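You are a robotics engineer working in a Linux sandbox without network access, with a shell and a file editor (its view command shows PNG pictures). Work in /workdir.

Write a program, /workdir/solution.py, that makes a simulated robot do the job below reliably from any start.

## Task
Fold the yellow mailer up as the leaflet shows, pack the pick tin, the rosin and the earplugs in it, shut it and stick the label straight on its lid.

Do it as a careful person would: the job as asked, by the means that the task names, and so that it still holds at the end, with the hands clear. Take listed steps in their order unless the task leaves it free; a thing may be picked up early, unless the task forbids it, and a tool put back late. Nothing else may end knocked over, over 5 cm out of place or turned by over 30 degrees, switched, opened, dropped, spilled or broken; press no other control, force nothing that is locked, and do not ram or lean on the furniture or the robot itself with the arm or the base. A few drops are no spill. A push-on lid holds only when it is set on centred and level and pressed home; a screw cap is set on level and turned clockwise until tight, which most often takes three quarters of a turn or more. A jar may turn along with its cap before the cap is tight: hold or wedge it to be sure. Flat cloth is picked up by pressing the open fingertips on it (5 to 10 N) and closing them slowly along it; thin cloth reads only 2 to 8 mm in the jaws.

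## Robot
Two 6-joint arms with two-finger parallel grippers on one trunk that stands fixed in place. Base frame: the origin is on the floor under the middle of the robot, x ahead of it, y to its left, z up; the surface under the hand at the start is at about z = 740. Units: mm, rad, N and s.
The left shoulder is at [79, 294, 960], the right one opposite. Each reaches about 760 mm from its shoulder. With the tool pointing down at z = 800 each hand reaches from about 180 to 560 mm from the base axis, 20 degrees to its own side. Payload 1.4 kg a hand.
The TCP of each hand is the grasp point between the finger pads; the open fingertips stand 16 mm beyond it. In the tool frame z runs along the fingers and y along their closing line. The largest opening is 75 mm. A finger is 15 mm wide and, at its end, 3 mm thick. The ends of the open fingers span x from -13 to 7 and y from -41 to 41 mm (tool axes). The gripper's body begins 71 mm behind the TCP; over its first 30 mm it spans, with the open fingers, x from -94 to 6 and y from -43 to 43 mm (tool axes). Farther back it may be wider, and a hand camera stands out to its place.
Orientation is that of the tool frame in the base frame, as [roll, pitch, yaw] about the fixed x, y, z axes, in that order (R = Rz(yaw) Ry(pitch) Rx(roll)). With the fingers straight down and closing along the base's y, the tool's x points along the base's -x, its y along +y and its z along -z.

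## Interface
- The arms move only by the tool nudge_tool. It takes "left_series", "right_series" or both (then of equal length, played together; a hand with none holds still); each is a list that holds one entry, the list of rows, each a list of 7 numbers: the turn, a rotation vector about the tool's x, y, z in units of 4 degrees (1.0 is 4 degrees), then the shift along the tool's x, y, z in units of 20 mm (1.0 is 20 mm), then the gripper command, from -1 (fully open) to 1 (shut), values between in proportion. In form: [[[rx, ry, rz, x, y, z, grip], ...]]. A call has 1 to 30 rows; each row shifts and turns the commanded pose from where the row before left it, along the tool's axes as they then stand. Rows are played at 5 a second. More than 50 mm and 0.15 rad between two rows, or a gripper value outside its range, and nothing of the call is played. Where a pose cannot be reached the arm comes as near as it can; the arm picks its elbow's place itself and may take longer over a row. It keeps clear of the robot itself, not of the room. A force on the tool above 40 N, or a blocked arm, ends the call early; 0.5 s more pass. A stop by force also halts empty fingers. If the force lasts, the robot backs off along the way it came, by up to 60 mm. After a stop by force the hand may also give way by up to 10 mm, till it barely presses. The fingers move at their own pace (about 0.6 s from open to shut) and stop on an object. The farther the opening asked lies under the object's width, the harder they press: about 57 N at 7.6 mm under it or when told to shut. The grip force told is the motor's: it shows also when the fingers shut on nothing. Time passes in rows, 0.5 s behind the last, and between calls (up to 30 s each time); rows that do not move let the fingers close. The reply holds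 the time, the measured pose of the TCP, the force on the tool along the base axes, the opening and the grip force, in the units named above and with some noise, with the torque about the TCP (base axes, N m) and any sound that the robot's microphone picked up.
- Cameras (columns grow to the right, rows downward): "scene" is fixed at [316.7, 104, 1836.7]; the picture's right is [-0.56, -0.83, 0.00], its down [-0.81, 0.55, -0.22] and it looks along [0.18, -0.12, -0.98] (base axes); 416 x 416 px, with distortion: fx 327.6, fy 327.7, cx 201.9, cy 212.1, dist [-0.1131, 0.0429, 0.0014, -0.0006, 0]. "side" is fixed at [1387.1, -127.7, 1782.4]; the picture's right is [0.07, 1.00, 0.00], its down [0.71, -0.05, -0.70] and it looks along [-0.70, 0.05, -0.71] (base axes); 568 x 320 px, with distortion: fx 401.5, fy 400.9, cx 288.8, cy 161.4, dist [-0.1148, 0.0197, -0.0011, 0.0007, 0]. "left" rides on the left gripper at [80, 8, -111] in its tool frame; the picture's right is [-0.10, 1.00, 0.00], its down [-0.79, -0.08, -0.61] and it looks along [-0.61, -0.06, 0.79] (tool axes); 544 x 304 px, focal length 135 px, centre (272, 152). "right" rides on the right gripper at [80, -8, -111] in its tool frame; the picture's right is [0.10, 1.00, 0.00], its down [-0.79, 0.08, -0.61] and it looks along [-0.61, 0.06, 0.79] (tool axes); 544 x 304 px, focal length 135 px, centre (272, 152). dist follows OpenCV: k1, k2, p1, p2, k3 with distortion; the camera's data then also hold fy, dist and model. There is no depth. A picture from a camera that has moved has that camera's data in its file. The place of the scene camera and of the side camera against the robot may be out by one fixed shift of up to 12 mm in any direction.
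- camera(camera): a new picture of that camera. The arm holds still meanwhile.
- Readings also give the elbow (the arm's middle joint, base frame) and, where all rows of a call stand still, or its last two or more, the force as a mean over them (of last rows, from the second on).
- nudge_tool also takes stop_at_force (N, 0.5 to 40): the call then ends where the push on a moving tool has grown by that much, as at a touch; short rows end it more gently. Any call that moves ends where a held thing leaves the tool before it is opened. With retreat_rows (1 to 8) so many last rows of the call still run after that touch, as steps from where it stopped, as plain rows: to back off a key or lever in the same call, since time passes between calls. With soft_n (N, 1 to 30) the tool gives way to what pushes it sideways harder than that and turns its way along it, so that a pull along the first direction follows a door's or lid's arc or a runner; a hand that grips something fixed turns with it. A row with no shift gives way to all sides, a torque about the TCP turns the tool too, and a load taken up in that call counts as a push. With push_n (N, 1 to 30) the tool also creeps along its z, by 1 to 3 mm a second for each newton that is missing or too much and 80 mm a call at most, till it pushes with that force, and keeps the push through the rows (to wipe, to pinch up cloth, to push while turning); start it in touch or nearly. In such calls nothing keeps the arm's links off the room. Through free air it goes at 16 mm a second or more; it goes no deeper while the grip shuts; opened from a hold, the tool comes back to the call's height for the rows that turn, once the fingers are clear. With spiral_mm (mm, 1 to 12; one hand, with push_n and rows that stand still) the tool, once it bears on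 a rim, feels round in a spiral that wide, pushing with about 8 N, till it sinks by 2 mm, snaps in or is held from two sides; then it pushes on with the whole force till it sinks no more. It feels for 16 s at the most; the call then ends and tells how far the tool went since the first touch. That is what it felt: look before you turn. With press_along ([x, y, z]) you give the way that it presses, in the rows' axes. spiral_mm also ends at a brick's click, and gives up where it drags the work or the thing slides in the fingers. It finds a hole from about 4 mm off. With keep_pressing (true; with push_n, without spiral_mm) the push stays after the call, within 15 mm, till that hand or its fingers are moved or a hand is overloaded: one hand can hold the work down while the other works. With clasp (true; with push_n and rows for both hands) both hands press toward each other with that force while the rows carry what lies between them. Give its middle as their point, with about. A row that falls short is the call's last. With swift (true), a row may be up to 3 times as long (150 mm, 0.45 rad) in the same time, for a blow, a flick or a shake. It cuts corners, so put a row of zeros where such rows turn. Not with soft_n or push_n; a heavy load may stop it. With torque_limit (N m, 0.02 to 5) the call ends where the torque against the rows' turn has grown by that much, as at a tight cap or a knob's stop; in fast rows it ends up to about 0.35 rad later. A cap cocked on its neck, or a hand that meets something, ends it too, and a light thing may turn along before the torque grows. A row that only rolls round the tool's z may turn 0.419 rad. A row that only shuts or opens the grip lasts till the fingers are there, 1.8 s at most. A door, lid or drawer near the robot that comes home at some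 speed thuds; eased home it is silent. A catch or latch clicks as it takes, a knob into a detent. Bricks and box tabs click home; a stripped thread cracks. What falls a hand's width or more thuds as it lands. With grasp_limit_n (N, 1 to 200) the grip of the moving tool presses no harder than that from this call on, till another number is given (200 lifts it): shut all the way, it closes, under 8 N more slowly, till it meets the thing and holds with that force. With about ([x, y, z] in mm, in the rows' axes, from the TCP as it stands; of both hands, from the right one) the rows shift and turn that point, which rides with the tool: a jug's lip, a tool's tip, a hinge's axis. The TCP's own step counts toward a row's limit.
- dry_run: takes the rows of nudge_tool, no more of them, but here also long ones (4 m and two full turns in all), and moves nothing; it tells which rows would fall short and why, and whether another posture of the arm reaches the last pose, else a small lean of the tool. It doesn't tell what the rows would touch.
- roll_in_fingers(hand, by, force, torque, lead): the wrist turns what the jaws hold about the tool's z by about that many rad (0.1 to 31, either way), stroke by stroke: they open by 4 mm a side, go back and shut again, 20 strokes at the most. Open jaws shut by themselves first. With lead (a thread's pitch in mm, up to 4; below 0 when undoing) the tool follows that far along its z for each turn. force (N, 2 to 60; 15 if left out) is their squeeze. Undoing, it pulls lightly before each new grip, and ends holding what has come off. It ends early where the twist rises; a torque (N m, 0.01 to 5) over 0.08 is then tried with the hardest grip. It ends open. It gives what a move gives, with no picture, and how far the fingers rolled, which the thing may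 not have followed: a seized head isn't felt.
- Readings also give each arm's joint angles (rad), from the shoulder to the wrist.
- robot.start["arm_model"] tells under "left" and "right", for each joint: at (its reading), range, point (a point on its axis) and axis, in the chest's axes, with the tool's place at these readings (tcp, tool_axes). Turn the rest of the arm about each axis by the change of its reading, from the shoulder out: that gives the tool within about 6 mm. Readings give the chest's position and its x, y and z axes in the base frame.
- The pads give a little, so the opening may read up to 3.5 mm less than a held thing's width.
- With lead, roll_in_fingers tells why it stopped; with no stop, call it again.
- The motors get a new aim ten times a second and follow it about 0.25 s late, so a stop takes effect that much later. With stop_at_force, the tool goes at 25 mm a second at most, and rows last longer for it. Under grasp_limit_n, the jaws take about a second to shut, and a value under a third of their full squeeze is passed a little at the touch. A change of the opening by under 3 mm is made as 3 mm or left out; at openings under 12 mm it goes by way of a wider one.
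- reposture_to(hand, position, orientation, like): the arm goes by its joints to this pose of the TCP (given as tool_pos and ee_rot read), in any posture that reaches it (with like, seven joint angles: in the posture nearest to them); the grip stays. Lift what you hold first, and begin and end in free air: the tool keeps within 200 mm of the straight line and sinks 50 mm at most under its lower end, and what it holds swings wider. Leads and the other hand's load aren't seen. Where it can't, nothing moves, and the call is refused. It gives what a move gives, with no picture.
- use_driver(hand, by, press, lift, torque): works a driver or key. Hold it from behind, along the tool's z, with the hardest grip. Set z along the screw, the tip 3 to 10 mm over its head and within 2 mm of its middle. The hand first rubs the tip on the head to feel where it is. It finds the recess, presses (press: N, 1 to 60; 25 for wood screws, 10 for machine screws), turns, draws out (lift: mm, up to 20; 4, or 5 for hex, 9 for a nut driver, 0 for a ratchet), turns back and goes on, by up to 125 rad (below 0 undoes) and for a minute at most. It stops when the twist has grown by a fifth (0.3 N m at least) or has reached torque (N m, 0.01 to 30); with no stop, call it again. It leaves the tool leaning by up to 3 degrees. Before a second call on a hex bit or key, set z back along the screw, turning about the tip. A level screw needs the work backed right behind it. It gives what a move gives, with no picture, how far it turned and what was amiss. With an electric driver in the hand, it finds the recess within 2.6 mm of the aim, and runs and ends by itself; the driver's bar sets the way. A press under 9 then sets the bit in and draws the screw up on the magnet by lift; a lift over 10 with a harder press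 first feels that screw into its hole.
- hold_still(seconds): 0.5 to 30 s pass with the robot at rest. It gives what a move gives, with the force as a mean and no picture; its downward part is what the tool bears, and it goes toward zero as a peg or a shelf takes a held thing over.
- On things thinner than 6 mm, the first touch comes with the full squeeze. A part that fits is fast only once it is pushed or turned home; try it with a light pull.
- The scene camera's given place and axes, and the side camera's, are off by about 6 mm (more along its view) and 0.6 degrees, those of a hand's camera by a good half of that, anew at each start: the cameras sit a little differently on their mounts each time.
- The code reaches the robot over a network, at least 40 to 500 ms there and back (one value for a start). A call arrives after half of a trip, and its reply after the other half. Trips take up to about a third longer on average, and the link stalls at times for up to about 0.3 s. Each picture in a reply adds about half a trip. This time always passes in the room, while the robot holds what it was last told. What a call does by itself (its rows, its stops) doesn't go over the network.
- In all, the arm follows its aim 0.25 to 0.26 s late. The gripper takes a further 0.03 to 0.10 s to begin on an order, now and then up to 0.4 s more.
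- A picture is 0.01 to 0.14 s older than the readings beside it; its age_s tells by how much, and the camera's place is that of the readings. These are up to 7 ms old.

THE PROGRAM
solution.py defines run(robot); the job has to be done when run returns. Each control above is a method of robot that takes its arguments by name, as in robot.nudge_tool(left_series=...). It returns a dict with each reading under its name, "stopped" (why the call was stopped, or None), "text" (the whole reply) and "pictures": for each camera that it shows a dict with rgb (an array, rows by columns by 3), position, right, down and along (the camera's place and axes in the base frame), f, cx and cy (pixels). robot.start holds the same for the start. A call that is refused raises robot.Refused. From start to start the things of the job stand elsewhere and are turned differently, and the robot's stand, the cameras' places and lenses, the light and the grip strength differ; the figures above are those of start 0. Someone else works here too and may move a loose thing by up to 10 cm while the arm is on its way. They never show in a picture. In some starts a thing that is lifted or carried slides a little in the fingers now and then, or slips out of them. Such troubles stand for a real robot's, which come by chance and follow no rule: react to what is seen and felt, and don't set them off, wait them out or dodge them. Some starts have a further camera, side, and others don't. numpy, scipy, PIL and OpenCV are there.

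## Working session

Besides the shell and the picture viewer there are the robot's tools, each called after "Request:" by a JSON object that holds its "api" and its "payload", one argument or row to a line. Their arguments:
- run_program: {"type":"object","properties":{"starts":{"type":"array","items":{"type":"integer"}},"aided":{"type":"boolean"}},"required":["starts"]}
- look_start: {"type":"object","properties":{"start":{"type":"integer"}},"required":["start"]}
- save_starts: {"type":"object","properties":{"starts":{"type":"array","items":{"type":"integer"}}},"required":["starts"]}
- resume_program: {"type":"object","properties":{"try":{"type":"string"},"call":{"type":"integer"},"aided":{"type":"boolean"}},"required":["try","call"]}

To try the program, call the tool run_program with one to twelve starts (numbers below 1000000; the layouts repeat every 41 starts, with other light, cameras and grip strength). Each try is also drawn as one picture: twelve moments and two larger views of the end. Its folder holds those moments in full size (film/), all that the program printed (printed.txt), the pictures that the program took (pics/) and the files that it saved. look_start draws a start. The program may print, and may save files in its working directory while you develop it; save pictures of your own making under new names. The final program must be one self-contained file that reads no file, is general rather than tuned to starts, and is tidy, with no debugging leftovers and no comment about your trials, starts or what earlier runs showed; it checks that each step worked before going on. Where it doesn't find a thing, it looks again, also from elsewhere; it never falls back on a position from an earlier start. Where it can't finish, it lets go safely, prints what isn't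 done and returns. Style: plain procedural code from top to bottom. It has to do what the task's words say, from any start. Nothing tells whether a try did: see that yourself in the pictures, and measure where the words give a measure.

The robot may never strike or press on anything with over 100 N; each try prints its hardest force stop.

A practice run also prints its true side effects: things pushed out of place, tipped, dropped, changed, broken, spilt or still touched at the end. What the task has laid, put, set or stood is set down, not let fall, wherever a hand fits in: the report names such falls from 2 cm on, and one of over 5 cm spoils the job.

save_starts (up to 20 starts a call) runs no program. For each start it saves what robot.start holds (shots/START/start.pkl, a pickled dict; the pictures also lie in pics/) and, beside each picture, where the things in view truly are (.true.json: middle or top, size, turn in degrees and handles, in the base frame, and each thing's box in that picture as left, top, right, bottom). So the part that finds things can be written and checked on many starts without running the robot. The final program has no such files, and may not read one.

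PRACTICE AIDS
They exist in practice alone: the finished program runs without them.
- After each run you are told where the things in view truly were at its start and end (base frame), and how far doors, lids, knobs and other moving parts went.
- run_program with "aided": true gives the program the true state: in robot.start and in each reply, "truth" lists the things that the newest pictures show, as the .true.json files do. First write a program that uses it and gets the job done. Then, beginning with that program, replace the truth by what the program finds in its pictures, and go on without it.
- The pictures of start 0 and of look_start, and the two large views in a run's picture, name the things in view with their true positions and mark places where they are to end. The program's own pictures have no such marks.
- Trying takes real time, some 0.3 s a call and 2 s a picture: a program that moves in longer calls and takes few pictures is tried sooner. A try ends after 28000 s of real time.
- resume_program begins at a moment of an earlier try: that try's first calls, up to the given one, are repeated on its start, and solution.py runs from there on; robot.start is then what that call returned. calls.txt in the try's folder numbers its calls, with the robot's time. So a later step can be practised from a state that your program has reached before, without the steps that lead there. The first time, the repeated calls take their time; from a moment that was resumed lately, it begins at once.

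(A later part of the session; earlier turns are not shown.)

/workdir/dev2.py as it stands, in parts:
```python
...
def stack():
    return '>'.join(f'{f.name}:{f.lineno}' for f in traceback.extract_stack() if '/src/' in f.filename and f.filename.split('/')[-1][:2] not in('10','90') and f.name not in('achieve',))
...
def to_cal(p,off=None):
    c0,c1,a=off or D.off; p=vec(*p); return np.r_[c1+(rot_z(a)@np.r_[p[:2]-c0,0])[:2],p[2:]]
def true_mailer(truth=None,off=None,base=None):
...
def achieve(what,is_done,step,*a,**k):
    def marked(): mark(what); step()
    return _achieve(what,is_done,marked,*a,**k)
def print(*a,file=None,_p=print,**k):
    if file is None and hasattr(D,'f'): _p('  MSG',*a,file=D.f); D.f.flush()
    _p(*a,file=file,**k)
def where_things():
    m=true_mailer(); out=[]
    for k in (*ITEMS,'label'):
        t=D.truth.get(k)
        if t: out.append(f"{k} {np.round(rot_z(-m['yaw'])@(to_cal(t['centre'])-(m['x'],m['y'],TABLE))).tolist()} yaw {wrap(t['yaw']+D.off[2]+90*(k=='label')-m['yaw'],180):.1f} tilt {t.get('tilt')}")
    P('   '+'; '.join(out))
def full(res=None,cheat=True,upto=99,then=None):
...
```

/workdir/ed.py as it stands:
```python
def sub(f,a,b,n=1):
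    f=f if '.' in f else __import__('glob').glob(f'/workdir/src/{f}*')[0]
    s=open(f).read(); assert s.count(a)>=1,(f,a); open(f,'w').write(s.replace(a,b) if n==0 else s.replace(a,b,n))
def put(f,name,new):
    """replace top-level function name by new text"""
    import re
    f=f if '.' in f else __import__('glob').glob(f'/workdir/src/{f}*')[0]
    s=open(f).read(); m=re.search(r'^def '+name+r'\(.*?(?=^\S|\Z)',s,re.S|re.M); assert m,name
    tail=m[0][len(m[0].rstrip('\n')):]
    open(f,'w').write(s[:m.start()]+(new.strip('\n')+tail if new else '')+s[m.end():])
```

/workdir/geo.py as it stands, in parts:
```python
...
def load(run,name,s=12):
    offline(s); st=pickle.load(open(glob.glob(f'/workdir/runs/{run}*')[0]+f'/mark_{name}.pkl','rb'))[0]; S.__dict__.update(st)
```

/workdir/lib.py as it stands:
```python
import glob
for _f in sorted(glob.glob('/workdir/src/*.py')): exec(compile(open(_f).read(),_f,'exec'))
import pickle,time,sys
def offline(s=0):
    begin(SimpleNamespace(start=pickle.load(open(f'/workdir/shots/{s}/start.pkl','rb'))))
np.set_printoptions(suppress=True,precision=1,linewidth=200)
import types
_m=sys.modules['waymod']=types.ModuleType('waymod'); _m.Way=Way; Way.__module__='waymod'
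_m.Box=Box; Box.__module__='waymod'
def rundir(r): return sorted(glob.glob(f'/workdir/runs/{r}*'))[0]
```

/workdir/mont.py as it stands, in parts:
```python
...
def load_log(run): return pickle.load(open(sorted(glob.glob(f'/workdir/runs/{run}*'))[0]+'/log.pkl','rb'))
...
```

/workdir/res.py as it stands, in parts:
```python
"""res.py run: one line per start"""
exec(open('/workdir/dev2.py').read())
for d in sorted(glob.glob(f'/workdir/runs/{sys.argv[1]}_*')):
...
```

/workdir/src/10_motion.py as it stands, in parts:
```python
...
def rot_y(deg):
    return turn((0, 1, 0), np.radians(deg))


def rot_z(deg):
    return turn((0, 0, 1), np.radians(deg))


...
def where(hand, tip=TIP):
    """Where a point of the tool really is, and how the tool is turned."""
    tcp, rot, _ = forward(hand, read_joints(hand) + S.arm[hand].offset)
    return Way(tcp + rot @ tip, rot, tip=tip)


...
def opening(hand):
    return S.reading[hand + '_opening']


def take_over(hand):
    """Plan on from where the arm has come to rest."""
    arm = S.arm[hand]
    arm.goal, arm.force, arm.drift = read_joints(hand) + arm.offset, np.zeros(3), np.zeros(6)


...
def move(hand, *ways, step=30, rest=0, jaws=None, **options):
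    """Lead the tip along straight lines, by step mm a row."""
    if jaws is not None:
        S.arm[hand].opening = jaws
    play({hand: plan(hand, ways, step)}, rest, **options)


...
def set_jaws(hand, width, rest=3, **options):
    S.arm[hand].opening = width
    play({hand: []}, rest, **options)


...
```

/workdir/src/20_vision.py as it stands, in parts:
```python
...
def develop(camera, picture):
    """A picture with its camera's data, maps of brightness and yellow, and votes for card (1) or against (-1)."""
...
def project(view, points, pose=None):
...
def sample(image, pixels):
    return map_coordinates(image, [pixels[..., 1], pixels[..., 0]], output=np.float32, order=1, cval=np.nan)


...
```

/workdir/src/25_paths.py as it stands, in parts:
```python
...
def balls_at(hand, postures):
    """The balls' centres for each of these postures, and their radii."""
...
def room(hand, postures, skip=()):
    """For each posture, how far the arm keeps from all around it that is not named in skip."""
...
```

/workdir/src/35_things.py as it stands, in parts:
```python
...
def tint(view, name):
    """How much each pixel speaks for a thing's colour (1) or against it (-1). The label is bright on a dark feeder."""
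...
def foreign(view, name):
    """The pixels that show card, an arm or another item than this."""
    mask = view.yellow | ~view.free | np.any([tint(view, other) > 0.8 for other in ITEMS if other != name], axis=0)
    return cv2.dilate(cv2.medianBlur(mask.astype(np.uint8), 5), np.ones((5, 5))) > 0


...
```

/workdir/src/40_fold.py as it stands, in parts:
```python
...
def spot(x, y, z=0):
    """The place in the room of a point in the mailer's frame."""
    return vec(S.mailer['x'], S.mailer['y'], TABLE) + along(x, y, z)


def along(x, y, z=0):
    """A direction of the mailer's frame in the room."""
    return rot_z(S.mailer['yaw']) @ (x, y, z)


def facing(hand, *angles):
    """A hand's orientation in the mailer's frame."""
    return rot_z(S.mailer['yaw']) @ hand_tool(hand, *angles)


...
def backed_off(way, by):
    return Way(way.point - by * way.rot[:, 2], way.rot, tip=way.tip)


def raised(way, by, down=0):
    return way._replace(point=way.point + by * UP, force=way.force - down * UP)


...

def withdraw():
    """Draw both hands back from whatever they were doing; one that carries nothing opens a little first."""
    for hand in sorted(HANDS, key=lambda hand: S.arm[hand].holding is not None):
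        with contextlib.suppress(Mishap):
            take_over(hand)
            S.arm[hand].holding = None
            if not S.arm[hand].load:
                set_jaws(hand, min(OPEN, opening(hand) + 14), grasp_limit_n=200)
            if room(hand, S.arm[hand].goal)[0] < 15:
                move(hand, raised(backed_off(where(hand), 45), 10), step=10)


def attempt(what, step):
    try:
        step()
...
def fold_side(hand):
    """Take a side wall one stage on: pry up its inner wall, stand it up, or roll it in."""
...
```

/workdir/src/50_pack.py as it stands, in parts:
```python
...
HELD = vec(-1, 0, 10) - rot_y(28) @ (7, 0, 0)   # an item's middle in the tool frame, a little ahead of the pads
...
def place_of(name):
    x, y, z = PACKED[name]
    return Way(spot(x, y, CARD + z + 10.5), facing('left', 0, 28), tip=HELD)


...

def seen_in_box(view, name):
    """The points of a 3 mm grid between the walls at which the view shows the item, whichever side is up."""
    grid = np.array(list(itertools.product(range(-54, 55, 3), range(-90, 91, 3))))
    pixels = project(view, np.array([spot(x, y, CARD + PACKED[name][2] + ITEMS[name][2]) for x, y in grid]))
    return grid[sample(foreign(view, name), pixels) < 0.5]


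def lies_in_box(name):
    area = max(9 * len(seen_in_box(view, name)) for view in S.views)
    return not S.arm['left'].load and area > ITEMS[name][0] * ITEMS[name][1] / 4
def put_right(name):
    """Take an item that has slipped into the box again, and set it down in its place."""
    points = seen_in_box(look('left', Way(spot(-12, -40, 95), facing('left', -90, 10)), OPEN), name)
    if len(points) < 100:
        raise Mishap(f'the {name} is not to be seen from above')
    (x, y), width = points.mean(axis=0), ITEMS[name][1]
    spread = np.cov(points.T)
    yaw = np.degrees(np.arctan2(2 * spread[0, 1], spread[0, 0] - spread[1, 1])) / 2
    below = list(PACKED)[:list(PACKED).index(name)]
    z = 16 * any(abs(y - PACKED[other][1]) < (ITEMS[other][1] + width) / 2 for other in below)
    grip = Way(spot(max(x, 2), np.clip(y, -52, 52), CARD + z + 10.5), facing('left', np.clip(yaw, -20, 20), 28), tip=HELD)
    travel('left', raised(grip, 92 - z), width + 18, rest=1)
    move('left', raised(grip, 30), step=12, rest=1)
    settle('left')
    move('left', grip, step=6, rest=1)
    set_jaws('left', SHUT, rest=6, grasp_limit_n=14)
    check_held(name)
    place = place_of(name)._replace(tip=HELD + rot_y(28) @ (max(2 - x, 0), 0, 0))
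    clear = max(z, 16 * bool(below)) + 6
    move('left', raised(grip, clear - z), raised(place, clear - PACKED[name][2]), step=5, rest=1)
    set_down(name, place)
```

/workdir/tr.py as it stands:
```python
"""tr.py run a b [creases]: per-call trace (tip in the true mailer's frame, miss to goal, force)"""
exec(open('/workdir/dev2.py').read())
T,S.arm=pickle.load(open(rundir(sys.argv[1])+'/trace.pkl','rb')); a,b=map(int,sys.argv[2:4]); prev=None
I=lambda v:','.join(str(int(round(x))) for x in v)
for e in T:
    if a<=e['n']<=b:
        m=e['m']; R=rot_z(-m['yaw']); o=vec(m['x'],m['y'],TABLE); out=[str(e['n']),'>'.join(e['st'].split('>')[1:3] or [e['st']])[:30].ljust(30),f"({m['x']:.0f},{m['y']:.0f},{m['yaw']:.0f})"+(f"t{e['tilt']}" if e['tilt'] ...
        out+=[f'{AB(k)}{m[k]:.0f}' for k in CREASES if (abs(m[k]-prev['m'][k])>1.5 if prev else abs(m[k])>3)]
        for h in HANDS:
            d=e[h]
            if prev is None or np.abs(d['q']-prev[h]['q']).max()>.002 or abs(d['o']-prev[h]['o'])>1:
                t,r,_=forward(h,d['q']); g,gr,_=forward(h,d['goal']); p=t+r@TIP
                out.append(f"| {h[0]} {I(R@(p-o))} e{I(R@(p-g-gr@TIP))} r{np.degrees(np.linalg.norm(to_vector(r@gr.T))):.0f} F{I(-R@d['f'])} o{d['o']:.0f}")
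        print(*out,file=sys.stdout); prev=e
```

View /workdir/v/m.png

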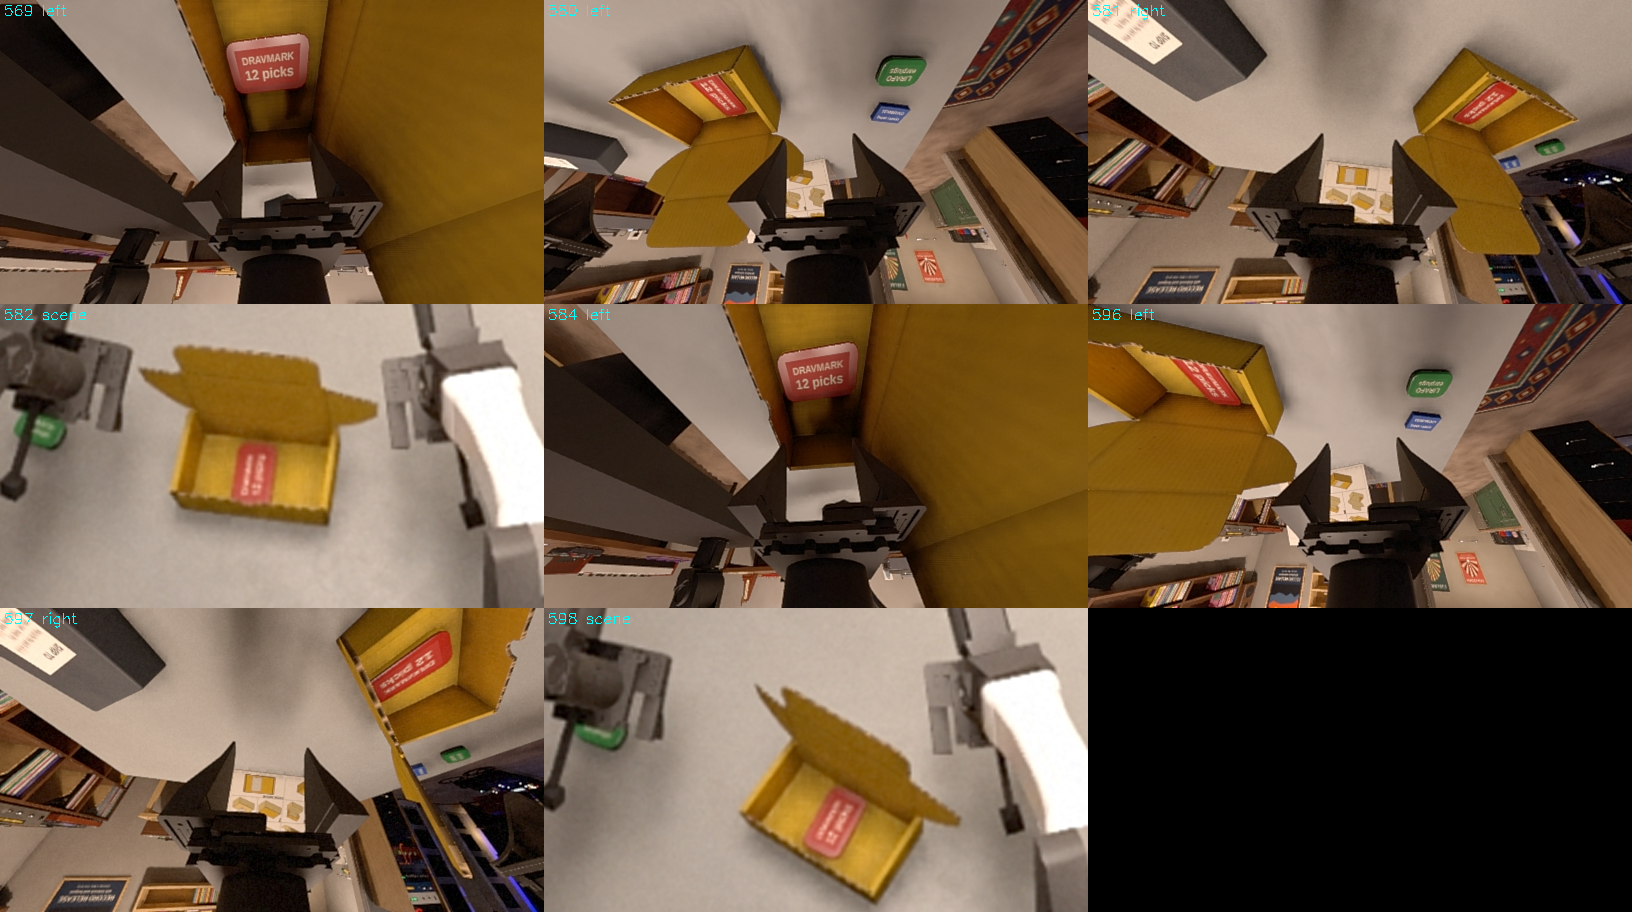

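```bash
cd /workdir && cat > t1.py <<'E'
exec(open('/workdir/mont.py').read())
L=load_log('091_start31'); ims=[]
for e in L:
    if e['n'] in (569,584):
        S.reading=e['reading']; S.arm=e['arm']; S.mailer=e['mailer']
        v=develop(e['cam'],e['pic']); p=seen_in_box(v,'pick tin'); print(len(p),p.mean(0))
        im=e['pic']['rgb'].copy(); im2=im.copy(); im2[foreign(v,'pick tin')]//=3
        for u in project(v,np.array([spot(x,y,19) for x,y in p])).astype(int): im2[u[1],u[0]]=(0,255,0)
        ims.append(np.hstack([im,im2]))
cv2.imwrite('v/m.png',np.vstack(ims)[...,::-1])
E
python t1.py
```

```text
787 [  0.7 -13.6]
1010 [  5.8 -25.6]
```

View /workdir/v/m.png

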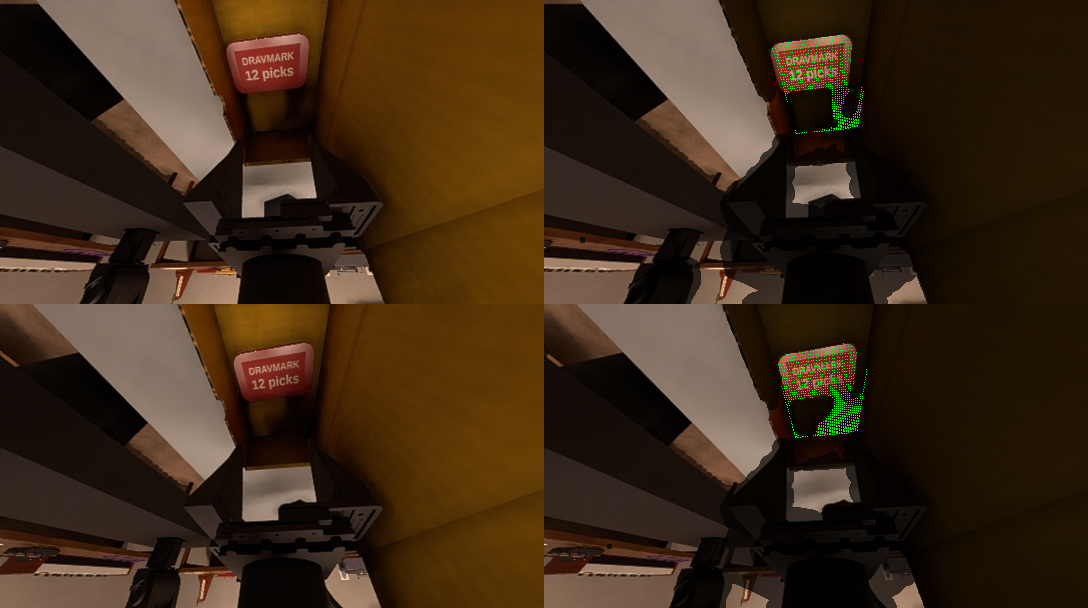

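```bash
cd /workdir && cat > e.py <<'E'
from ed import *
put('50','seen_in_box','''
def seen_in_box(view, name):
    """The points of a 3 mm grid between the walls at which the view shows the item, whichever side is up."""
    grid = np.stack(np.meshgrid(np.arange(-54, 55, 3), np.arange(-90, 91, 3)), axis=-1)
    points = spot(0, 0, CARD + PACKED[name][2] + ITEMS[name][2]) + grid @ (along(1, 0), along(0, 1))
    item = ~foreign(view, name) & ((view.rgb.max(axis=2) > 55) | (tint(view, name) > 0.8))
    seen = (sample(item, project(view, points)) > 0.5).astype(np.uint8)
    return grid[cv2.morphologyEx(seen, cv2.MORPH_OPEN, np.ones((5, 5))) > 0]
''')
put('40','withdraw','''
def withdraw():
    """Draw both hands back from whatever they were doing; one that carries nothing opens a little first."""
    for hand in sorted(HANDS, key=lambda hand: S.arm[hand].holding is not None):
        take_over(hand)
        S.arm[hand].holding = None
        with contextlib.suppress(Mishap):
            if not S.arm[hand].load:
                set_jaws(hand, min(OPEN, opening(hand) + 14), grasp_limit_n=200)
        for margin in (15, 8, 3):
            with contextlib.suppress(Mishap):
                if room(hand, S.arm[hand].goal)[0] < margin:
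                    move(hand, raised(backed_off(where(hand), 35), 20), step=10)
''')
E
python e.py; python t1.py; cat > t2.py <<'E'
exec(open('/workdir/mont.py').read())
for r in sorted(glob.glob('runs/089*')+glob.glob('runs/090*')):
    L=pickle.load(open(r+'/log.pkl','rb'))
    out={k:([],[]) for k in ITEMS}
    for e in L:
        if e['cam'] in HANDS and e['off'] and e['mailer'].get('right outer',0)>80 and e['mailer']['left wing']<30 and e['mailer']['right wing']<30 and e['by'] in('<listcomp>','observe'):
            S.reading=e['reading']; S.arm=e['arm']; S.mailer=true_mailer(e['truth'],e['off'],e['mailer'])
            v=develop(e['cam'],e['pic'])
            for k in ITEMS:
                if k not in e['truth']: continue
                p=rot_z(-S.mailer['yaw'])@(to_cal(e['truth'][k]['centre'],e['off'])-spot(0,0)); t=abs(p[0])<40 and abs(p[1])<80 and p[2]<50
                out[k][int(t)].append(round(9*len(seen_in_box(v,k))/ITEMS[k][0]/ITEMS[k][1],2))
    print(r[5:],*[f"{k[:3]} no {max(a+[0])} yes {b[:2]}" for k,(a,b) in out.items()])
E
python t2.py
```

```text
520 [-11.4  10.1]
536 [-5.2  4.2]
089_start13 ros no 0.0 yes [0.6, 0.77] ear no 0.0 yes [0.59, 0.75] pic no 0.0 yes [0.59, 0.51]
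089_start15 ros no 0.0 yes [0.41, 0.81] ear no 0.0 yes [0.67, 0.68] pic no 0.0 yes [0.59, 0.4]
089_start16 ros no 0.0 yes [0.52, 0.72] ear no 0.0 yes [0.71, 0.74] pic no 0.0 yes [0.58, 0.42]
089_start18 ros no 0.0 yes [0.5, 0.78] ear no 0.0 yes [0.62, 0.67] pic no 0.0 yes [0.6, 0.4]
089_start19 ros no 0.0 yes [0.49, 0.78] ear no 0.0 yes [0.66, 0.75] pic no 0.0 yes [0.6, 0.42]
089_start3 ros no 0.0 yes [0.56, 0.88] ear no 0.0 yes [0.7, 0.81] pic no 0.0 yes [0.6, 0.41]
089_start30 ros no 0.0 yes [0.56, 0.77] ear no 0.0 yes [0.66, 0.67] pic no 0.0 yes [0.66, 0.42]
089_start38 ros no 0.0 yes [0.61, 0.73] ear no 0.0 yes [0.67, 0.71] pic no 0.0 yes [0.57, 0.37]
089_start4 ros no 0.0 yes [0.53, 0.77] ear no 0.0 yes [0.66, 0.7] pic no 0.0 yes [0.58, 0.42]
089_start6 ros no 0.0 yes [0.49, 0.8] ear no 0.0 yes [0.64, 0.78] pic no 0.0 yes [0.61, 0.49]
089_start8 ros no 0.0 yes [0.64, 0.89] ear no 0.0 yes [0.63, 0.75] pic no 0.0 yes [0.55, 0.55]
089_start9 ros no 0.0 yes [0.59, 0.74] ear no 0.0 yes [0.68, 0.77] pic no 0.0 yes [0.52, 0.41]
090_start20 ros no 0.0 yes [0.39, 0.76] ear no 0.0 yes [0.72, 0.75] pic no 0.0 yes [0.6, 0.4]
090_start21 ros no 0.0 yes [0.4, 0.78] ear no 0.0 yes [0.64, 0.72] pic no 0.0 yes [0.59, 0.55]
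090_start23 ros no 0.0 yes [0.53, 0.77] ear no 0.0 yes [0.63, 0.74] pic no 0.0 yes [0.59, 0.44]
090_start24 ros no 0.0 yes [0.64, 0.71] ear no 0.0 yes [0.67, 0.71] pic no 0.0 yes [0.56, 0.32]
090_start25 ros no 0 yes [] ear no 0 yes [] pic no 0 yes []
090_start27 ros no 0.0 yes [0.43, 0.82] ear no 0.0 yes [0.63, 0.72] pic no 0.0 yes [0.6, 0.43]
090_start28 ros no 0.0 yes [0.39, 0.75] ear no 0.0 yes [0.63, 0.76] pic no 0.0 yes [0.6, 0.54]
090_start31 ros no 0.0 yes [0.77, 0.96] ear no 0.0 yes [0.0, 0.68] pic no 0.0 yes [0.55, 0.51]
090_start32 ros no 0.0 yes [0.51, 0.75] ear no 0.0 yes [0.65, 0.73] pic no 0.0 yes [0.57, 0.44]
090_start34 ros no 0.0 yes [0.39, 0.83] ear no 0.0 yes [0.64, 0.68] pic no 0.0 yes [0.65, 0.39]
090_start35 ros no 0.0 yes [0.59, 0.75] ear no 0.0 yes [0.69, 0.74] pic no 0.0 yes [0.57, 0.4]
090_start37 ros no 0.0 yes [0.37, 0.69] ear no 0.0 yes [0.65, 0.74] pic no 0.0 yes [0.59, 0.4]
```

```bash
cd /workdir && cat > e.py <<'E'
from ed import *
sub('50',"""    spread = np.cov(points.T)
    yaw = np.degrees(np.arctan2(2 * spread[0, 1], spread[0, 0] - spread[1, 1])) / 2
""","")
sub('50',"""Way(spot(max(x, 2), np.clip(y, -52, 52), CARD + z + 10.5), facing('left', np.clip(yaw, -20, 20), 28), tip=HELD)""",
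"""place_of(name)._replace(point=spot(np.clip(x, -2, 5), np.clip(y, -52, 52), CARD + z + 10.5))""")
sub('50',"""    place = place_of(name)._replace(tip=HELD + rot_y(28) @ (max(2 - x, 0), 0, 0))
""","""    place = place_of(name)._replace(tip=HELD + rot_y(28) @ (np.clip(-2 - x, 0, 8), 0, 0))
""")
E
python e.py; sed -n '/^def put_right/,$p' src/50_pack.py; cat > solution.py <<'E'
exec(open('/workdir/dev2.py').read())
def then():
    achieve('putting the tin right', lambda: 'pick tin' not in S.fallen, lambda: put_right('pick tin'), tries=2, needed=False)
    where_things()
run=full(res=[('090_start31',567)],cheat=False,then=then)
E
```

```text
def put_right(name):
    """Take an item that has slipped into the box again, and set it down in its place."""
    points = seen_in_box(look('left', Way(spot(-12, -40, 95), facing('left', -90, 10)), OPEN), name)
    if len(points) < 100:
        raise Mishap(f'the {name} is not to be seen from above')
    (x, y), width = points.mean(axis=0), ITEMS[name][1]
    below = list(PACKED)[:list(PACKED).index(name)]
    z = 16 * any(abs(y - PACKED[other][1]) < (ITEMS[other][1] + width) / 2 for other in below)
    grip = place_of(name)._replace(point=spot(np.clip(x, -2, 5), np.clip(y, -52, 52), CARD + z + 10.5))
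    travel('left', raised(grip, 92 - z), width + 18, rest=1)
    move('left', raised(grip, 30), step=12, rest=1)
    settle('left')
    move('left', grip, step=6, rest=1)
    set_jaws('left', SHUT, rest=6, grasp_limit_n=14)
    check_held(name)
    place = place_of(name)._replace(tip=HELD + rot_y(28) @ (np.clip(-2 - x, 0, 8), 0, 0))
    clear = max(z, 16 * bool(below)) + 6
    move('left', raised(grip, clear - z), raised(place, clear - PACKED[name][2]), step=5, rest=1)
    set_down(name, place)
```

Request:
{"api": "resume_program", "payload": {
  "try": "090_start31",
  "call": 567,
  "aided": true
}}

```text
start 31: the program ran to its end; ended at 1191 s after 17 calls; force stops 0; side effects: none; picture: runs/092_start31/film.png
truly, at the start (base frame, mm): yellow mailer middle [329.0, -120.0, 741.0], turned -82.0 degrees; pick tin middle [275.0, 208.0, 748.0], turned -70.0 degrees; yellow mailer inside top [333.0, -119.0, 743.0], turned -82.0 degrees; rosin middle [511.0, 293.0, 748.0], turned 64.0 degrees; earplugs middle [383.0, 241.0, 748.0], turned -108.0 degrees; label middle [386.0, -479.0, 815.0], turned -55.0 degrees; yellow mailer left inner wall middle [297.0, 98.0, 741.0], turned to 0.0 degrees (shut 90.0, open 0.0); yellow mailer left wall top middle [302.0, 59.0, 741.0], turned to 0.0 degrees (shut 90.0, open 0.0); yellow mailer left outer wall middle [308.0, 19.0, 741.0], turned to -0.0 degrees (shut 90.0, open 0.0); yellow mailer left back ear middle [404.0, 19.0, 741.0], turned to 0.0 degrees (shut 90.0, open 0.0); yellow mailer front wall middle [234.0, -134.0, 741.0], turned to 0.0 degrees (shut 90.0, open 0.0); yellow mailer right front ear middle [254.0, -259.0, 741.0], turned to -0.0 degrees (shut 90.0, open 0.0); yellow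 mailer right outer wall middle [349.0, -259.0, 741.0], turned to -0.0 degrees (shut 90.0, open 0.0); yellow mailer left front ear middle [217.0, -9.0, 741.0], turned to -0.0 degrees (shut 90.0, open 0.0); yellow mailer right wall top middle [355.0, -299.0, 741.0], turned to 0.0 degrees (shut 90.0, open 0.0); yellow mailer back wall middle [424.0, -106.0, 741.0], turned to -0.0 degrees (shut 90.0, open 0.0)
truly, at the end (base frame, mm): yellow mailer middle [417.0, -10.0, 741.0], turned -87.0 degrees; pick tin middle [421.0, -35.0, 751.0], turned 1.0 degrees; yellow mailer inside top [420.0, -10.0, 743.0], turned -87.0 degrees; rosin middle [554.0, 350.0, 748.0], turned 65.0 degrees; earplugs middle [456.0, 351.0, 748.0], turned -107.0 degrees; label middle [386.0, -479.0, 815.0], turned -55.0 degrees; yellow mailer left lid wing middle [479.0, 112.0, 872.0], turned to -13.0 degrees (shut 90.0, open 0.0); yellow mailer right lid wing middle [484.0, -127.0, 873.0], turned to 0.0 degrees (shut 90.0, open 0.0); yellow mailer right wall top middle [422.0, -110.0, 815.0], turned to 93.7 degrees (shut 90.0, open 0.0); yellow mailer left wall top middle [411.0, 90.0, 816.0], turned to 87.7 degrees (shut 90.0, open 0.0); yellow mailer right outer wall middle [422.0, -114.0, 779.0], turned to 89.6 degrees (shut 90.0, open 0.0); yellow mailer left outer wall middle [411.0, 93.0, 779.0], turned to 89.6 degrees (shut 90.0, open 0.0); yellow mailer right inner wall middle [421.0, -107.0, 779.0], turned to 85.7 degrees (shut 90.0, open 0.0); yellow mailer left inner wall middle [412.0, 86.0, 779.0], turned to 91.8 degrees (shut 90.0, open 0.0); yellow mailer lid middle [478.0, -7.0, 873.0], turned to -1.1 degrees (shut 90.0, open 0.0); yellow mailer tuck flap middle [481.0, -7.0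, 964.0], turned to -0.0 degrees (shut 90.0, open 0.0)
truly, parts that move: yellow mailer left inner wall turns from 90 (shut) to 0 (open) degrees: 0 at the start, 0 to 91.8 on the way, 91.8 at the end; yellow mailer left wall top turns from 90 (shut) to 0 (open) degrees: 0 at the start, 0 to 87.7 on the way, 87.7 at the end; yellow mailer left outer wall turns from 90 (shut) to 0 (open) degrees: -0 at the start, -0 to 89.6 on the way, 89.6 at the end; yellow mailer left back ear turns from 90 (shut) to 0 (open) degrees: 0 at the start, 0 to 0 on the way, 0 at the end; yellow mailer front wall turns from 90 (shut) to 0 (open) degrees: 0 at the start, 0 to 89.3 on the way, 89.3 at the end; yellow mailer right front ear turns from 90 (shut) to 0 (open) degrees: -0 at the start, -0 to 89.5 on the way, 89.5 at the end; yellow mailer right outer wall turns from 90 (shut) to 0 (open) degrees: -0 at the start, -0 to 89.6 on the way, 89.6 at the end; yellow mailer left front ear turns from 90 (shut) to 0 (open) degrees: -0 at the start, -0 to -0 on the way, -0 at the end
```

```bash
cd /workdir && cat runs/092_start31/out.txt | cut -c1-220; python tr.py 092_start31 567 600 | cut -c1-200; cat > solution.py <<'E'
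exec(open('/workdir/dev2.py').read())
def then():
    h='left'; clicks=S.clicks
    achieve('side', lambda: S.clicks>clicks and S.mailer[h+' outer']>72, lambda: fold_side(h), h+' outer', h+' inner', tries=3)
run=full(res=[('090_start25',445)],cheat=False,then=then)
E
```

```text
resumed 090_start31 567
== 567 t1152 r0 putting the tin right
   T (405,-7,3.6) front89 back89 LFE90 LBE90 LW-13 LO90 LR88 LI92 RFE90 RBE90 RO90 RR94 RI86  | 0.9 x+4
   rosin [156.0, 352.0, 8.0] yaw 62.0 tilt 0; earplugs [58.0, 358.0, 8.0] yaw 70.0 tilt 0; pick tin [3.0, -25.0, 11.0] yaw -2.0 tilt 0; label [-56.0, -467.0, 75.0] yaw 32.0 tilt 0
end call 584 t 1190 real 34 cpu 2
568 put_right:157>look:20          (394,-6,3) front89 back89 LFE90 LBE90 LW-13 LO90 LR88 LI92 RFE90 RBE90 RO90 RR94 RI86 | l -7,-41,95 e0,-1,0 r0 F2,-3,0 o75 | r -4,-214,160 e0,0,0 r0 F-1,0,0 o75
570 put_right:164>travel:123       (394,-6,3) | l -5,10,100 e-2,0,-2 r0 F0,1,-1 o75 | r -4,-215,160 e0,-1,0 r0 F-1,0,0 o75
571 put_right:165                  (394,-6,3) | l -4,11,38 e-1,1,-1 r0 F0,0,-1 o75
572 put_right:166                  (394,-6,3) | l -4,10,39 e-1,1,-1 r0 F1,-1,0 o75
573 put_right:167                  (394,-6,3) | l -5,11,7 e-2,1,-2 r1 F0,0,-2 o75 | r -4,-215,161 e1,-1,1 r0 F-1,-1,0 o75
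574 put_right:168                  (394,-5,3) | l -5,8,8 e-2,0,-2 r0 F0,0,-2 o57
575 put_right:172                  (395,-5,3) | l 7,-28,13 e-1,1,-2 r0 F2,-4,0 o57
576 put_right:173>set_down:122     (396,-6,3) | l 8,-28,17 e0,0,-1 r0 F-1,1,1 o57
577 put_right:173>set_down:123     (403,-7,4) | l 8,-26,8 e-1,1,-1 r1 F2,-2,-3 o57
578 put_right:173>set_down:125     (404,-8,4) | l 7,-24,9 e-1,2,-1 r1 F2,-2,-2 o69
579 put_right:173>set_down:128     (405,-7,4) | l -1,-27,103 e1,0,-1 r0 F0,0,2 o69
580 attempt:81><lambda             (405,-7,4) | l 9,216,165 e1,0,5 r1 F1,0,-1 o74
581 attempt:81><lambda             (405,-7,4) | r -19,-214,161 e0,-1,1 r0 F-2,-2,-1 o75
```

Request:
{"api": "resume_program", "payload": {
  "try": "090_start25",
  "call": 445,
  "aided": true
}}

```text
start 25: the program ran to its end; ended at 912 s after 19 calls; force stops 1, the hardest at 40 N; side effects: none; picture: runs/093_start25/film.png
truly, at the start (base frame, mm): yellow mailer middle [334.0, 12.0, 741.0], turned -72.0 degrees; pick tin middle [254.0, 331.0, 748.0], turned -79.0 degrees; yellow mailer inside top [337.0, 14.0, 743.0], turned -72.0 degrees; rosin middle [505.0, 393.0, 748.0], turned 156.0 degrees; earplugs middle [370.0, 334.0, 748.0], turned -104.0 degrees; label middle [342.0, -406.0, 815.0], turned -87.0 degrees; yellow mailer left inner wall middle [264.0, 222.0, 741.0], turned to 0.0 degrees (shut 90.0, open 0.0); yellow mailer left wall top middle [277.0, 184.0, 741.0], turned to 0.0 degrees (shut 90.0, open 0.0); yellow mailer left outer wall middle [289.0, 146.0, 741.0], turned to -0.0 degrees (shut 90.0, open 0.0); yellow mailer left back ear middle [384.0, 162.0, 741.0], turned to 0.0 degrees (shut 90.0, open 0.0); yellow mailer front wall middle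 [243.0, -18.0, 741.0], turned to 0.0 degrees (shut 90.0, open 0.0); yellow mailer right front ear middle [284.0, -138.0, 741.0], turned to -0.0 degrees (shut 90.0, open 0.0); yellow mailer right outer wall middle [378.0, -121.0, 741.0], turned to -0.0 degrees (shut 90.0, open 0.0); yellow mailer left front ear middle [204.0, 102.0, 741.0], turned to -0.0 degrees (shut 90.0, open 0.0); yellow mailer left lid wing middle [476.0, 186.0, 741.0], turned to 0.0 degrees (shut 90.0, open 0.0); yellow mailer right wall top middle [391.0, -159.0, 741.0], turned to 0.0 degrees (shut 90.0, open 0.0)
truly, at the end (base frame, mm): yellow mailer middle [403.0, 6.0, 741.0], turned -87.0 degrees; pick tin middle [307.0, 365.0, 748.0], turned -62.0 degrees; yellow mailer inside top [407.0, 6.0, 743.0], turned -87.0 degrees; rosin middle [523.0, 378.0, 748.0], turned 156.0 degrees; earplugs middle [428.0, 373.0, 748.0], turned -104.0 degrees; label middle [342.0, -406.0, 815.0], turned -87.0 degrees; yellow mailer left lid wing middle [468.0, 129.0, 872.0], turned to -14.4 degrees (shut 90.0, open 0.0); yellow mailer right lid wing middle [476.0, -110.0, 873.0], turned to -0.0 degrees (shut 90.0, open 0.0); yellow mailer left wall top middle [397.0, 106.0, 816.0], turned to 87.2 degrees (shut 90.0, open 0.0); yellow mailer right inner wall middle [416.0, -214.0, 742.0], turned to -0.1 degrees (shut 90.0, open 0.0); yellow mailer left outer wall middle [397.0, 109.0, 779.0], turned to 89.6 degrees (shut 90.0, open 0.0); yellow mailer right wall top middle [414.0, -175.0, 742.0], turned to -0.1 degrees (shut 90.0, open 0.0); yellow mailer left inner wall middle [397.0, 102.0, 779.0], turned to 92.3 degrees (shut 90.0, open 0.0); yellow mailer right front ear middle [375.0, -100.0, 778.0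], turned to 81.1 degrees (shut 90.0, open 0.0); yellow mailer left back ear middle [431.0, 108.0, 778.0], turned to 89.5 degrees (shut 90.0, open 0.0); yellow mailer left front ear middle [363.0, 104.0, 778.0], turned to 89.5 degrees (shut 90.0, open 0.0)
truly, parts that move: yellow mailer left inner wall turns from 90 (shut) to 0 (open) degrees: 0 at the start, 0 to 131.2 on the way, 92.3 at the end; yellow mailer left wall top turns from 90 (shut) to 0 (open) degrees: 0 at the start, -2.2 to 87.2 on the way, 87.2 at the end; yellow mailer left outer wall turns from 90 (shut) to 0 (open) degrees: -0 at the start, -0 to 92.1 on the way, 89.6 at the end; yellow mailer left back ear turns from 90 (shut) to 0 (open) degrees: 0 at the start, -14.1 to 149.1 on the way, 89.5 at the end; yellow mailer front wall turns from 90 (shut) to 0 (open) degrees: 0 at the start, 0 to 139.4 on the way, 87.8 at the end; yellow mailer right front ear turns from 90 (shut) to 0 (open) degrees: -0 at the start, -25.1 to 137.2 on the way, 81.1 at the end; yellow mailer right outer wall turns from 90 (shut) to 0 (open) degrees: -0 at the start, -3.9 to 0.7 on the way, 0.3 at the end; yellow mailer left front ear turns from 90 (shut) to 0 (open) degrees: -0 at the start, -1.2 to 142.8 on the way, 89.5 at the end
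```

```bash
cd /workdir && python tr.py 093_start25 445 465 | cut -c1-200; grep -h "40 N" runs/08[79]*/out.txt runs/09*/out.txt | cut -c1-130;  grep -h "hardest\|force stops" runs/09*/*.txt | head -3; ls runs/093_start25
```

```text
446 fold_side:421>hold_bottom:310  (396,-6,1)t1z2 front83 back83 LFE90 LBE90 LW-14 LO90 LR73 LI106 RFE81 RBE87 | l 0,223,162 e-1,1,2 r0 F0,0,1 o75 | r -5,-37,39 e-3,1,-2 r0 F0,0,-1 o0
447 fold_side:421>hold_bottom:310  (396,-6,1)t2z3 | r -5,-37,14 e-3,1,-2 r0 F0,0,-1 o0
448 fold_side:421>hold_bottom:310  (396,-6,1) lid-5 | r -9,-41,1 e-7,-3,-4 r1 F0,0,-12 o0
449 fold_side:422>straddle:147     (396,-6,1) | l 18,98,106 e-1,2,-3 r1 F2,-1,-1 o40
450 fold_side:422>straddle:148     (396,-6,1) | l 17,97,27 e-3,2,-2 r1 F0,1,-1 o40
451 fold_side:423>latch:400        (396,-6,1) LR76 LI103 | l 17,98,22 e-2,2,3 r0 F3,-2,-15 o24 | r -8,-41,1 e-6,-3,-4 r1 F1,1,-13 o0
452 fold_side:423>latch:401        (396,-5,1) LR79 | l 17,98,22 e-2,3,3 r1 F3,-4,-16 o9 | r -8,-41,2 e-6,-2,-4 r1 F0,0,-12 o0
453 fold_side:423>latch:402        (396,-6,1) front88 LI100 | l 18,98,22 e-1,2,3 r0 F3,-2,-15 o14 | r -8,-40,1 e-7,-3,-5 r1 F0,0,-13 o0
454 fold_side:423>latch:408        (396,-5,1) LR86 LI94 | l 13,98,14 e-6,3,-4 r1 F2,-1,-27 o20
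455 fold_side:423>latch:410        (396,-5,1) | l 19,94,22 e0,-1,2 r1 F0,-1,-1 o20 | r -9,-41,1 e-7,-3,-4 r1 F1,2,-14 o0
456 fold_side:423>latch:411        (396,-5,1) | l 18,94,22 e-1,-1,1 r1 F0,0,0 o26
457 fold_side:423>latch:414        (396,-5,1) | l 18,96,113 e-1,1,0 r0 F0,-2,2 o26
458 fold_side:434>let_go:59        (396,-5,1) | l 17,95,113 e-2,0,0 r0 F0,0,1 o26 | r -7,-40,6 e2,1,1 r0 F-2,-1,0 o0
459 fold_side:434>let_go:60        (397,-5,1)t3z4 back87 | l 17,95,114 e-2,0,1 r0 F0,1,1 o26 | r -7,-40,41 e2,2,0 r0 F-1,1,1 o0
460 attempt:81><lambda             (397,-5,1)t4z4 lid-2 | l 5,210,161 e-2,1,1 r0 F1,0,2 o75
461 attempt:81><lambda             (397,-5,1) | l 6,210,161 e-1,0,1 r0 F0,0,2 o75 | r -4,-219,160 e-1,1,0 r0 F-1,0,0 o74
  ! 423 attempt:79>fold_side:417>latch:398 stopped in row 4 (right hand): the force on the tool passed its limit at 40 N (the read
  ! 320 attempt:79>fold_ear:316>bend_over:294 stopped in row 3 (right hand): the force on the tool passed its limit at 40 N (the r
  MSG folding in the right front ear: stopped in row 3 (right hand): the force on the tool passed its limit at 40 N (the readings 
  ! 562 attempt:79>fold_side:417>latch:397 stopped in row 7 (left hand): the force on the tool passed its limit at 40 N (the readi
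  ! 491 attempt:79>fold_side:417>latch:398 stopped in row 8 (right hand): the force on the tool passed its limit at 40 N (the read
  ! 577 attempt:79>fold_side:417>latch:397 stopped in row 5 (left hand): the force on the tool passed its limit at 40 N (the readi
  ! 320 attempt:79>fold_ear:316>bend_over:294 stopped in row 4 (right hand): the force on the tool passed its limit at 40 N (the r
  MSG folding in the right front ear: stopped in row 4 (right hand): the force on the tool passed its limit at 40 N (the readings 
  ! 495 attempt:79>fold_side:416>latch:397 stopped in row 5 (left hand): the force on the tool passed its limit at 40 N (the readi
  ! 470 attempt:79>fold_side:416>latch:397 stopped in row 8 (right hand): the force on the tool passed its limit at 40 N (the read
  ! 582 put_at:175>attempt:79><lambda>:175>shift_mailer:160>drag:147 stopped in row 1 (left hand): the force on the tool passed it
  MSG moving the mailer: stopped in row 1 (left hand): the force on the tool passed its limit at 40 N (the readings are from after
  ! 425 attempt:79>fold_side:416>latch:398 stopped in row 5 (right hand): the force on the tool passed its limit at 40 N (the read
  ! 624 attempt:79>fold_side:416>latch:398 stopped in row 3 (left hand): the force on the tool passed its limit at 40 N (the readi
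  ! 413 attempt:79>fold_side:416>latch:397 stopped in row 6 (right hand): the force on the tool passed its limit at 40 N (the read
  ! 436 attempt:79>fold_side:416>latch:398 stopped in row 4 (right hand): the force on the tool passed its limit at 40 N (the read
  ! 442 attempt:79>fold_side:416>latch:393 stopped in row 3 (right hand): the force on the tool passed its limit at 40 N (the read
  ! 451 attempt:79>fold_side:416>latch:397 stopped in row 6 (right hand): the force on the tool passed its limit at 40 N (the read
calls.txt
film
film.png
log.pkl
mark_445.pkl
out.txt
pics
printed.txt
solution.py
trace.pkl
```

```bash
cd /workdir; sed -n '/stage label_box/,$p' runs/090_start24/out.txt | cut -c1-330; grep -h "out of reach" runs/090_start2[01]/out.txt | cut -c1-330; grep -h -B1 -A3 "straightening" runs/090_start20/out.txt | cut -c1-200
```

```text
== 836 t1618 r2145 stage label_box
== 836 t1618 r2146 sticking the label on
   T (381,-26,21.2) front89 back91 lid91 tuck88 LFE90 LBE90 LW95 LO90 LR87 LI93 RFE90 RBE90 RW92 RO90 RR80 RI99  | 0.6 x+3 tuck+8 RR+10 RI-9
   saw label [312.0, -365.0] yaw 26 err [-16.2, -4.3] 0.6
  ! 873 attempt:79>stick_label:67>lay_label:53>hold:47>press:40>travel:123  ['left hand out of reach, approached as far as the arm can: row 8 (row 8: the arm would meet the other arm; short by 8.0 mm and 0.035 rad)']
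  MSG sticking the label on: a pose was out of reach
   T (378,-27,20.2) front89 back91 lid91 tuck88 LFE90 LBE90 LW95 LO90 LR87 LI93 RFE90 RBE90 RW92 RO90 RR80 RI99  | 0.6 tuck+8 RR+10 RI-9
   rosin [6.0, 31.0, 11.0] yaw -1.0 tilt 0; earplugs [17.0, -6.0, 28.0] yaw -15.0 tilt 0; pick tin [-4.0, -36.0, 11.0] yaw -2.0 tilt 0; label [7.0, -24.0, 75.0] yaw -1.0 tilt 2
end call 882 t 1695 real 2237 cpu 65
  ! 345 attempt:79>straighten:329>travel:123  ["left hand out of reach, approached as far as the arm can: row 12 (row 12: the arm would meet the robot's body; short by 11.0 mm and 0.07 rad)"]
  MSG straightening the front wall: a pose was out of reach
  ! 358 attempt:79>straighten:329>travel:123  ["left hand out of reach, approached as far as the arm can: row 12 (row 12: the arm would meet the robot's body; short by 10.0 mm and 0.07 rad)"]
  MSG straightening the front wall: a pose was out of reach
  ! 203 attempt:79>raise_wall:277  ["left hand out of reach, approached as far as the arm can: row 1 (row 1: the arm can't take that pose from this posture; short by 0.0 mm and 0.07 rad)"]
  MSG raising the back wall: a pose was out of reach
   T (385,39,2.2) front78 back64 LFE88 LBE84 LW-14 RFE87 RBE86  | 0.8 
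== 328 t593 r771 straightening the back wall
   T (384,39,3.2) front78 back82 LFE88 LBE84 LW-14 RFE87 RBE86  | 0.9 x+3
== 341 t624 r803 straightening the front wall
  ! 345 attempt:79>straighten:329>travel:123  ["left hand out of reach, approached as far as the arm can: row 12 (row 12: the arm would meet the robot's body; short by 11.0 mm and 0.07 rad)"]
  MSG straightening the front wall: a pose was out of reach
   T (385,39,3.2) front78 back82 LFE88 LBE84 LW-14 RFE87 RBE86  | 0.9 x+3
== 354 t648 r828 straightening the front wall
  ! 358 attempt:79>straighten:329>travel:123  ["left hand out of reach, approached as far as the arm can: row 12 (row 12: the arm would meet the robot's body; short by 10.0 mm and 0.07 rad)"]
  MSG straightening the front wall: a pose was out of reach
   T (385,39,3.2) front78 back81 LFE88 LBE84 LW-14 RFE87 RBE86  | 0.8 x+3
== 367 t672 r850 stage fold_sides
== 367 t672 r850 folding the left side
```

```bash
cd /workdir && python tr.py 090_start24 866 880 | cut -c1-200; cat > t1.py <<'E'
exec(open('/workdir/dev2.py').read())
for r in sorted(glob.glob('runs/089*')+glob.glob('runs/090*')):
    T,S.arm=pickle.load(open(r+'/trace.pkl','rb'))
    es=[e for e in T if 'lay_label:53' in e['st']]
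    if not es: continue
    out=[]
    for e in es:
        S.arm['left'].opening=0; S.arm['right'].opening=0; S.arm['right'].load=[]
        c,ra=balls_at('left',e['left']['q']); o,rb=balls_at('right',e['right']['q']); d=cdist(c[0],o[0])-ra[:,None]-rb
        out.append((round(d.min()),)+tuple(map(int,np.unravel_index(d.argmin(),d.shape))))
    print(r[5:],out,np.round(es[-1]['right']['q'],1),np.round(es[-1]['left']['q'],1))
print(len(ra))
E
python t1.py
```

```text
867 stick_label:67>lay_label:46    (381,-26,21) front89 back91 lid91 tuck88 LFE90 LBE90 LW95 LO90 LR87 LI93 RFE90 RBE90 RW92 RO90 RR80 RI99 | l 72,199,160 e-3,2,0 r0 F-2,1,0 o75 | r 1,-23,171 e-1,-1,-
868 stick_label:67>lay_label:47    (381,-26,21) | r 1,-23,141 e-1,-2,-3 r1 F1,0,-2 o0
869 stick_label:67>lay_label:48    (381,-26,21) | r 2,-22,143 e0,0,-1 r0 F0,0,2 o0
871 stick_label:67>lay_label:50    (382,-24,21) | l 70,198,159 e-4,2,-1 r1 F-1,1,0 o75 | r -22,-23,87 e3,-1,2 r0 F0,1,-4 o0
873 stick_label:67>lay_label:53    (382,-24,21) | l 32,-9,114 e2,5,1 r2 F1,-3,-2 o0 | r -22,-22,87 e3,0,1 r0 F0,0,-2 o0
874 withdraw:72                    (382,-24,21) | l 32,-10,114 e0,-1,0 r0 F1,-2,0 o14 | r -22,-22,87 e3,0,1 r1 F1,1,-3 o0
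875 withdraw:72                    (381,-26,20) | r -21,-22,86 e-1,0,0 r0 F0,0,-2 o14
876 withdraw:74                    (378,-27,20) | r -45,-22,131 e2,0,0 r0 F-2,1,1 o14
877 attempt:79><lambda             (378,-27,20) | l 82,199,160 e2,-1,0 r1 F-3,2,-1 o75
878 attempt:79><lambda             (378,-27,20) | l 80,202,160 e0,1,0 r0 F-2,1,0 o75 | r -46,-23,130 e1,0,0 r0 F-1,0,1 o14
879 attempt:79><lambda             (378,-27,20) | l 80,202,160 e1,2,0 r1 F-1,1,0 o75 | r -68,-203,158 e1,0,-2 r0 F0,-1,1 o75
089_start13 [(33, 47, 54), (22, 43, 54), (21, 39, 54)] [ 0.6  0.2  2.5 -0.3  1.8  1.8] [ 0.7  0.5  2.  -0.   1.4 -0.2]
089_start15 [(34, 47, 54), (23, 43, 54), (21, 43, 54)] [ 0.7  0.2  2.5 -0.3  1.8  1.8] [ 0.7  0.5  2.  -0.   1.4 -0.2]
089_start16 [(35, 47, 54), (24, 43, 54), (22, 43, 54)] [ 0.6  0.2  2.5 -0.3  1.7  1.7] [ 0.7  0.5  2.  -0.   1.5 -0.1]
089_start18 [(36, 47, 54), (27, 43, 54), (25, 43, 54)] [ 0.7  0.2  2.5 -0.3  1.8  1.8] [ 0.7  0.5  2.  -0.   1.4 -0.2]
089_start19 [(33, 47, 54), (23, 43, 54), (22, 43, 54)] [ 0.6  0.2  2.5 -0.3  1.7  1.7] [ 0.7  0.5  2.  -0.   1.5 -0.1]
089_start3 [(35, 47, 54), (24, 43, 54), (23, 43, 54)] [ 0.7  0.2  2.5 -0.3  1.8  1.8] [ 0.7  0.5  2.  -0.   1.4 -0.2]
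089_start30 [(34, 47, 54), (23, 43, 54), (23, 43, 54)] [ 0.6  0.2  2.5 -0.3  1.7  1.7] [ 0.7  0.5  2.  -0.   1.5 -0.1]
089_start38 [(38, 47, 54), (26, 43, 54), (25, 43, 54)] [ 0.6  0.2  2.6 -0.3  1.7  1.7] [ 0.7  0.5  2.  -0.   1.5 -0.1]
089_start4 [(34, 47, 54), (23, 43, 54), (23, 43, 54)] [ 0.6  0.2  2.5 -0.3  1.7  1.8] [ 0.7  0.5  1.9  0.   1.4 -0.2]
089_start8 [(34, 47, 54), (24, 43, 54), (24, 43, 54)] [ 0.6  0.2  2.5 -0.3  1.7  1.7] [ 0.7  0.5  2.  -0.   1.5 -0.1]
089_start9 [(35, 47, 54), (23, 43, 54), (21, 43, 54)] [ 0.6  0.2  2.5 -0.3  1.7  1.7] [ 0.7  0.5  2.  -0.   1.4 -0.2]
090_start20 [(33, 47, 54), (22, 43, 54), (21, 43, 54)] [ 0.6  0.2  2.5 -0.3  1.7  1.8] [ 0.7  0.5  2.  -0.   1.4 -0.2]
090_start21 [(30, 47, 54), (19, 43, 54), (18, 43, 54)] [ 0.6  0.2  2.5 -0.3  1.7  1.8] [ 0.7  0.5  1.9 -0.   1.4 -0.2]
090_start23 [(35, 47, 54), (25, 43, 54), (23, 43, 54)] [ 0.7  0.2  2.5 -0.3  1.8  1.8] [ 0.7  0.5  2.  -0.   1.4 -0.2]
090_start24 [(35, 47, 54)] [ 0.6  0.2  2.5 -0.3  1.8  1.8] [ 0.7  0.4  1.9  0.1  1.4 -0.2]
090_start27 [(35, 47, 54), (25, 43, 54), (24, 43, 54)] [ 0.7  0.2  2.5 -0.2  1.8  1.8] [ 0.7  0.5  2.  -0.   1.4 -0.2]
090_start28 [(36, 43, 54), (25, 43, 54), (24, 43, 54)] [ 0.6  0.2  2.5 -0.3  1.7  1.8] [ 0.7  0.5  2.  -0.   1.4 -0.2]
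090_start31 [(27, 43, 54), (20, 43, 54), (18, 43, 54)] [ 0.6  0.2  2.6 -0.3  1.7  1.8] [ 0.7  0.5  2.  -0.   1.4 -0.1]
090_start32 [(34, 47, 54), (23, 43, 54), (21, 43, 54)] [ 0.6  0.2  2.5 -0.3  1.7  1.8] [ 0.7  0.5  2.  -0.   1.4 -0.2]
090_start34 [(35, 47, 54), (25, 43, 54), (23, 39, 54)] [ 0.6  0.2  2.5 -0.3  1.7  1.7] [ 0.7  0.5  2.  -0.   1.4 -0.1]
090_start35 [(32, 47, 54), (22, 43, 54), (21, 43, 54)] [ 0.6  0.2  2.5 -0.3  1.7  1.8] [ 0.7  0.5  1.9 -0.   1.4 -0.2]
090_start37 [(34, 43, 54), (25, 43, 54), (23, 43, 54)] [ 0.6  0.2  2.5 -0.3  1.7  1.8] [ 0.7  0.5  2.  -0.   1.4 -0.2]
62
```

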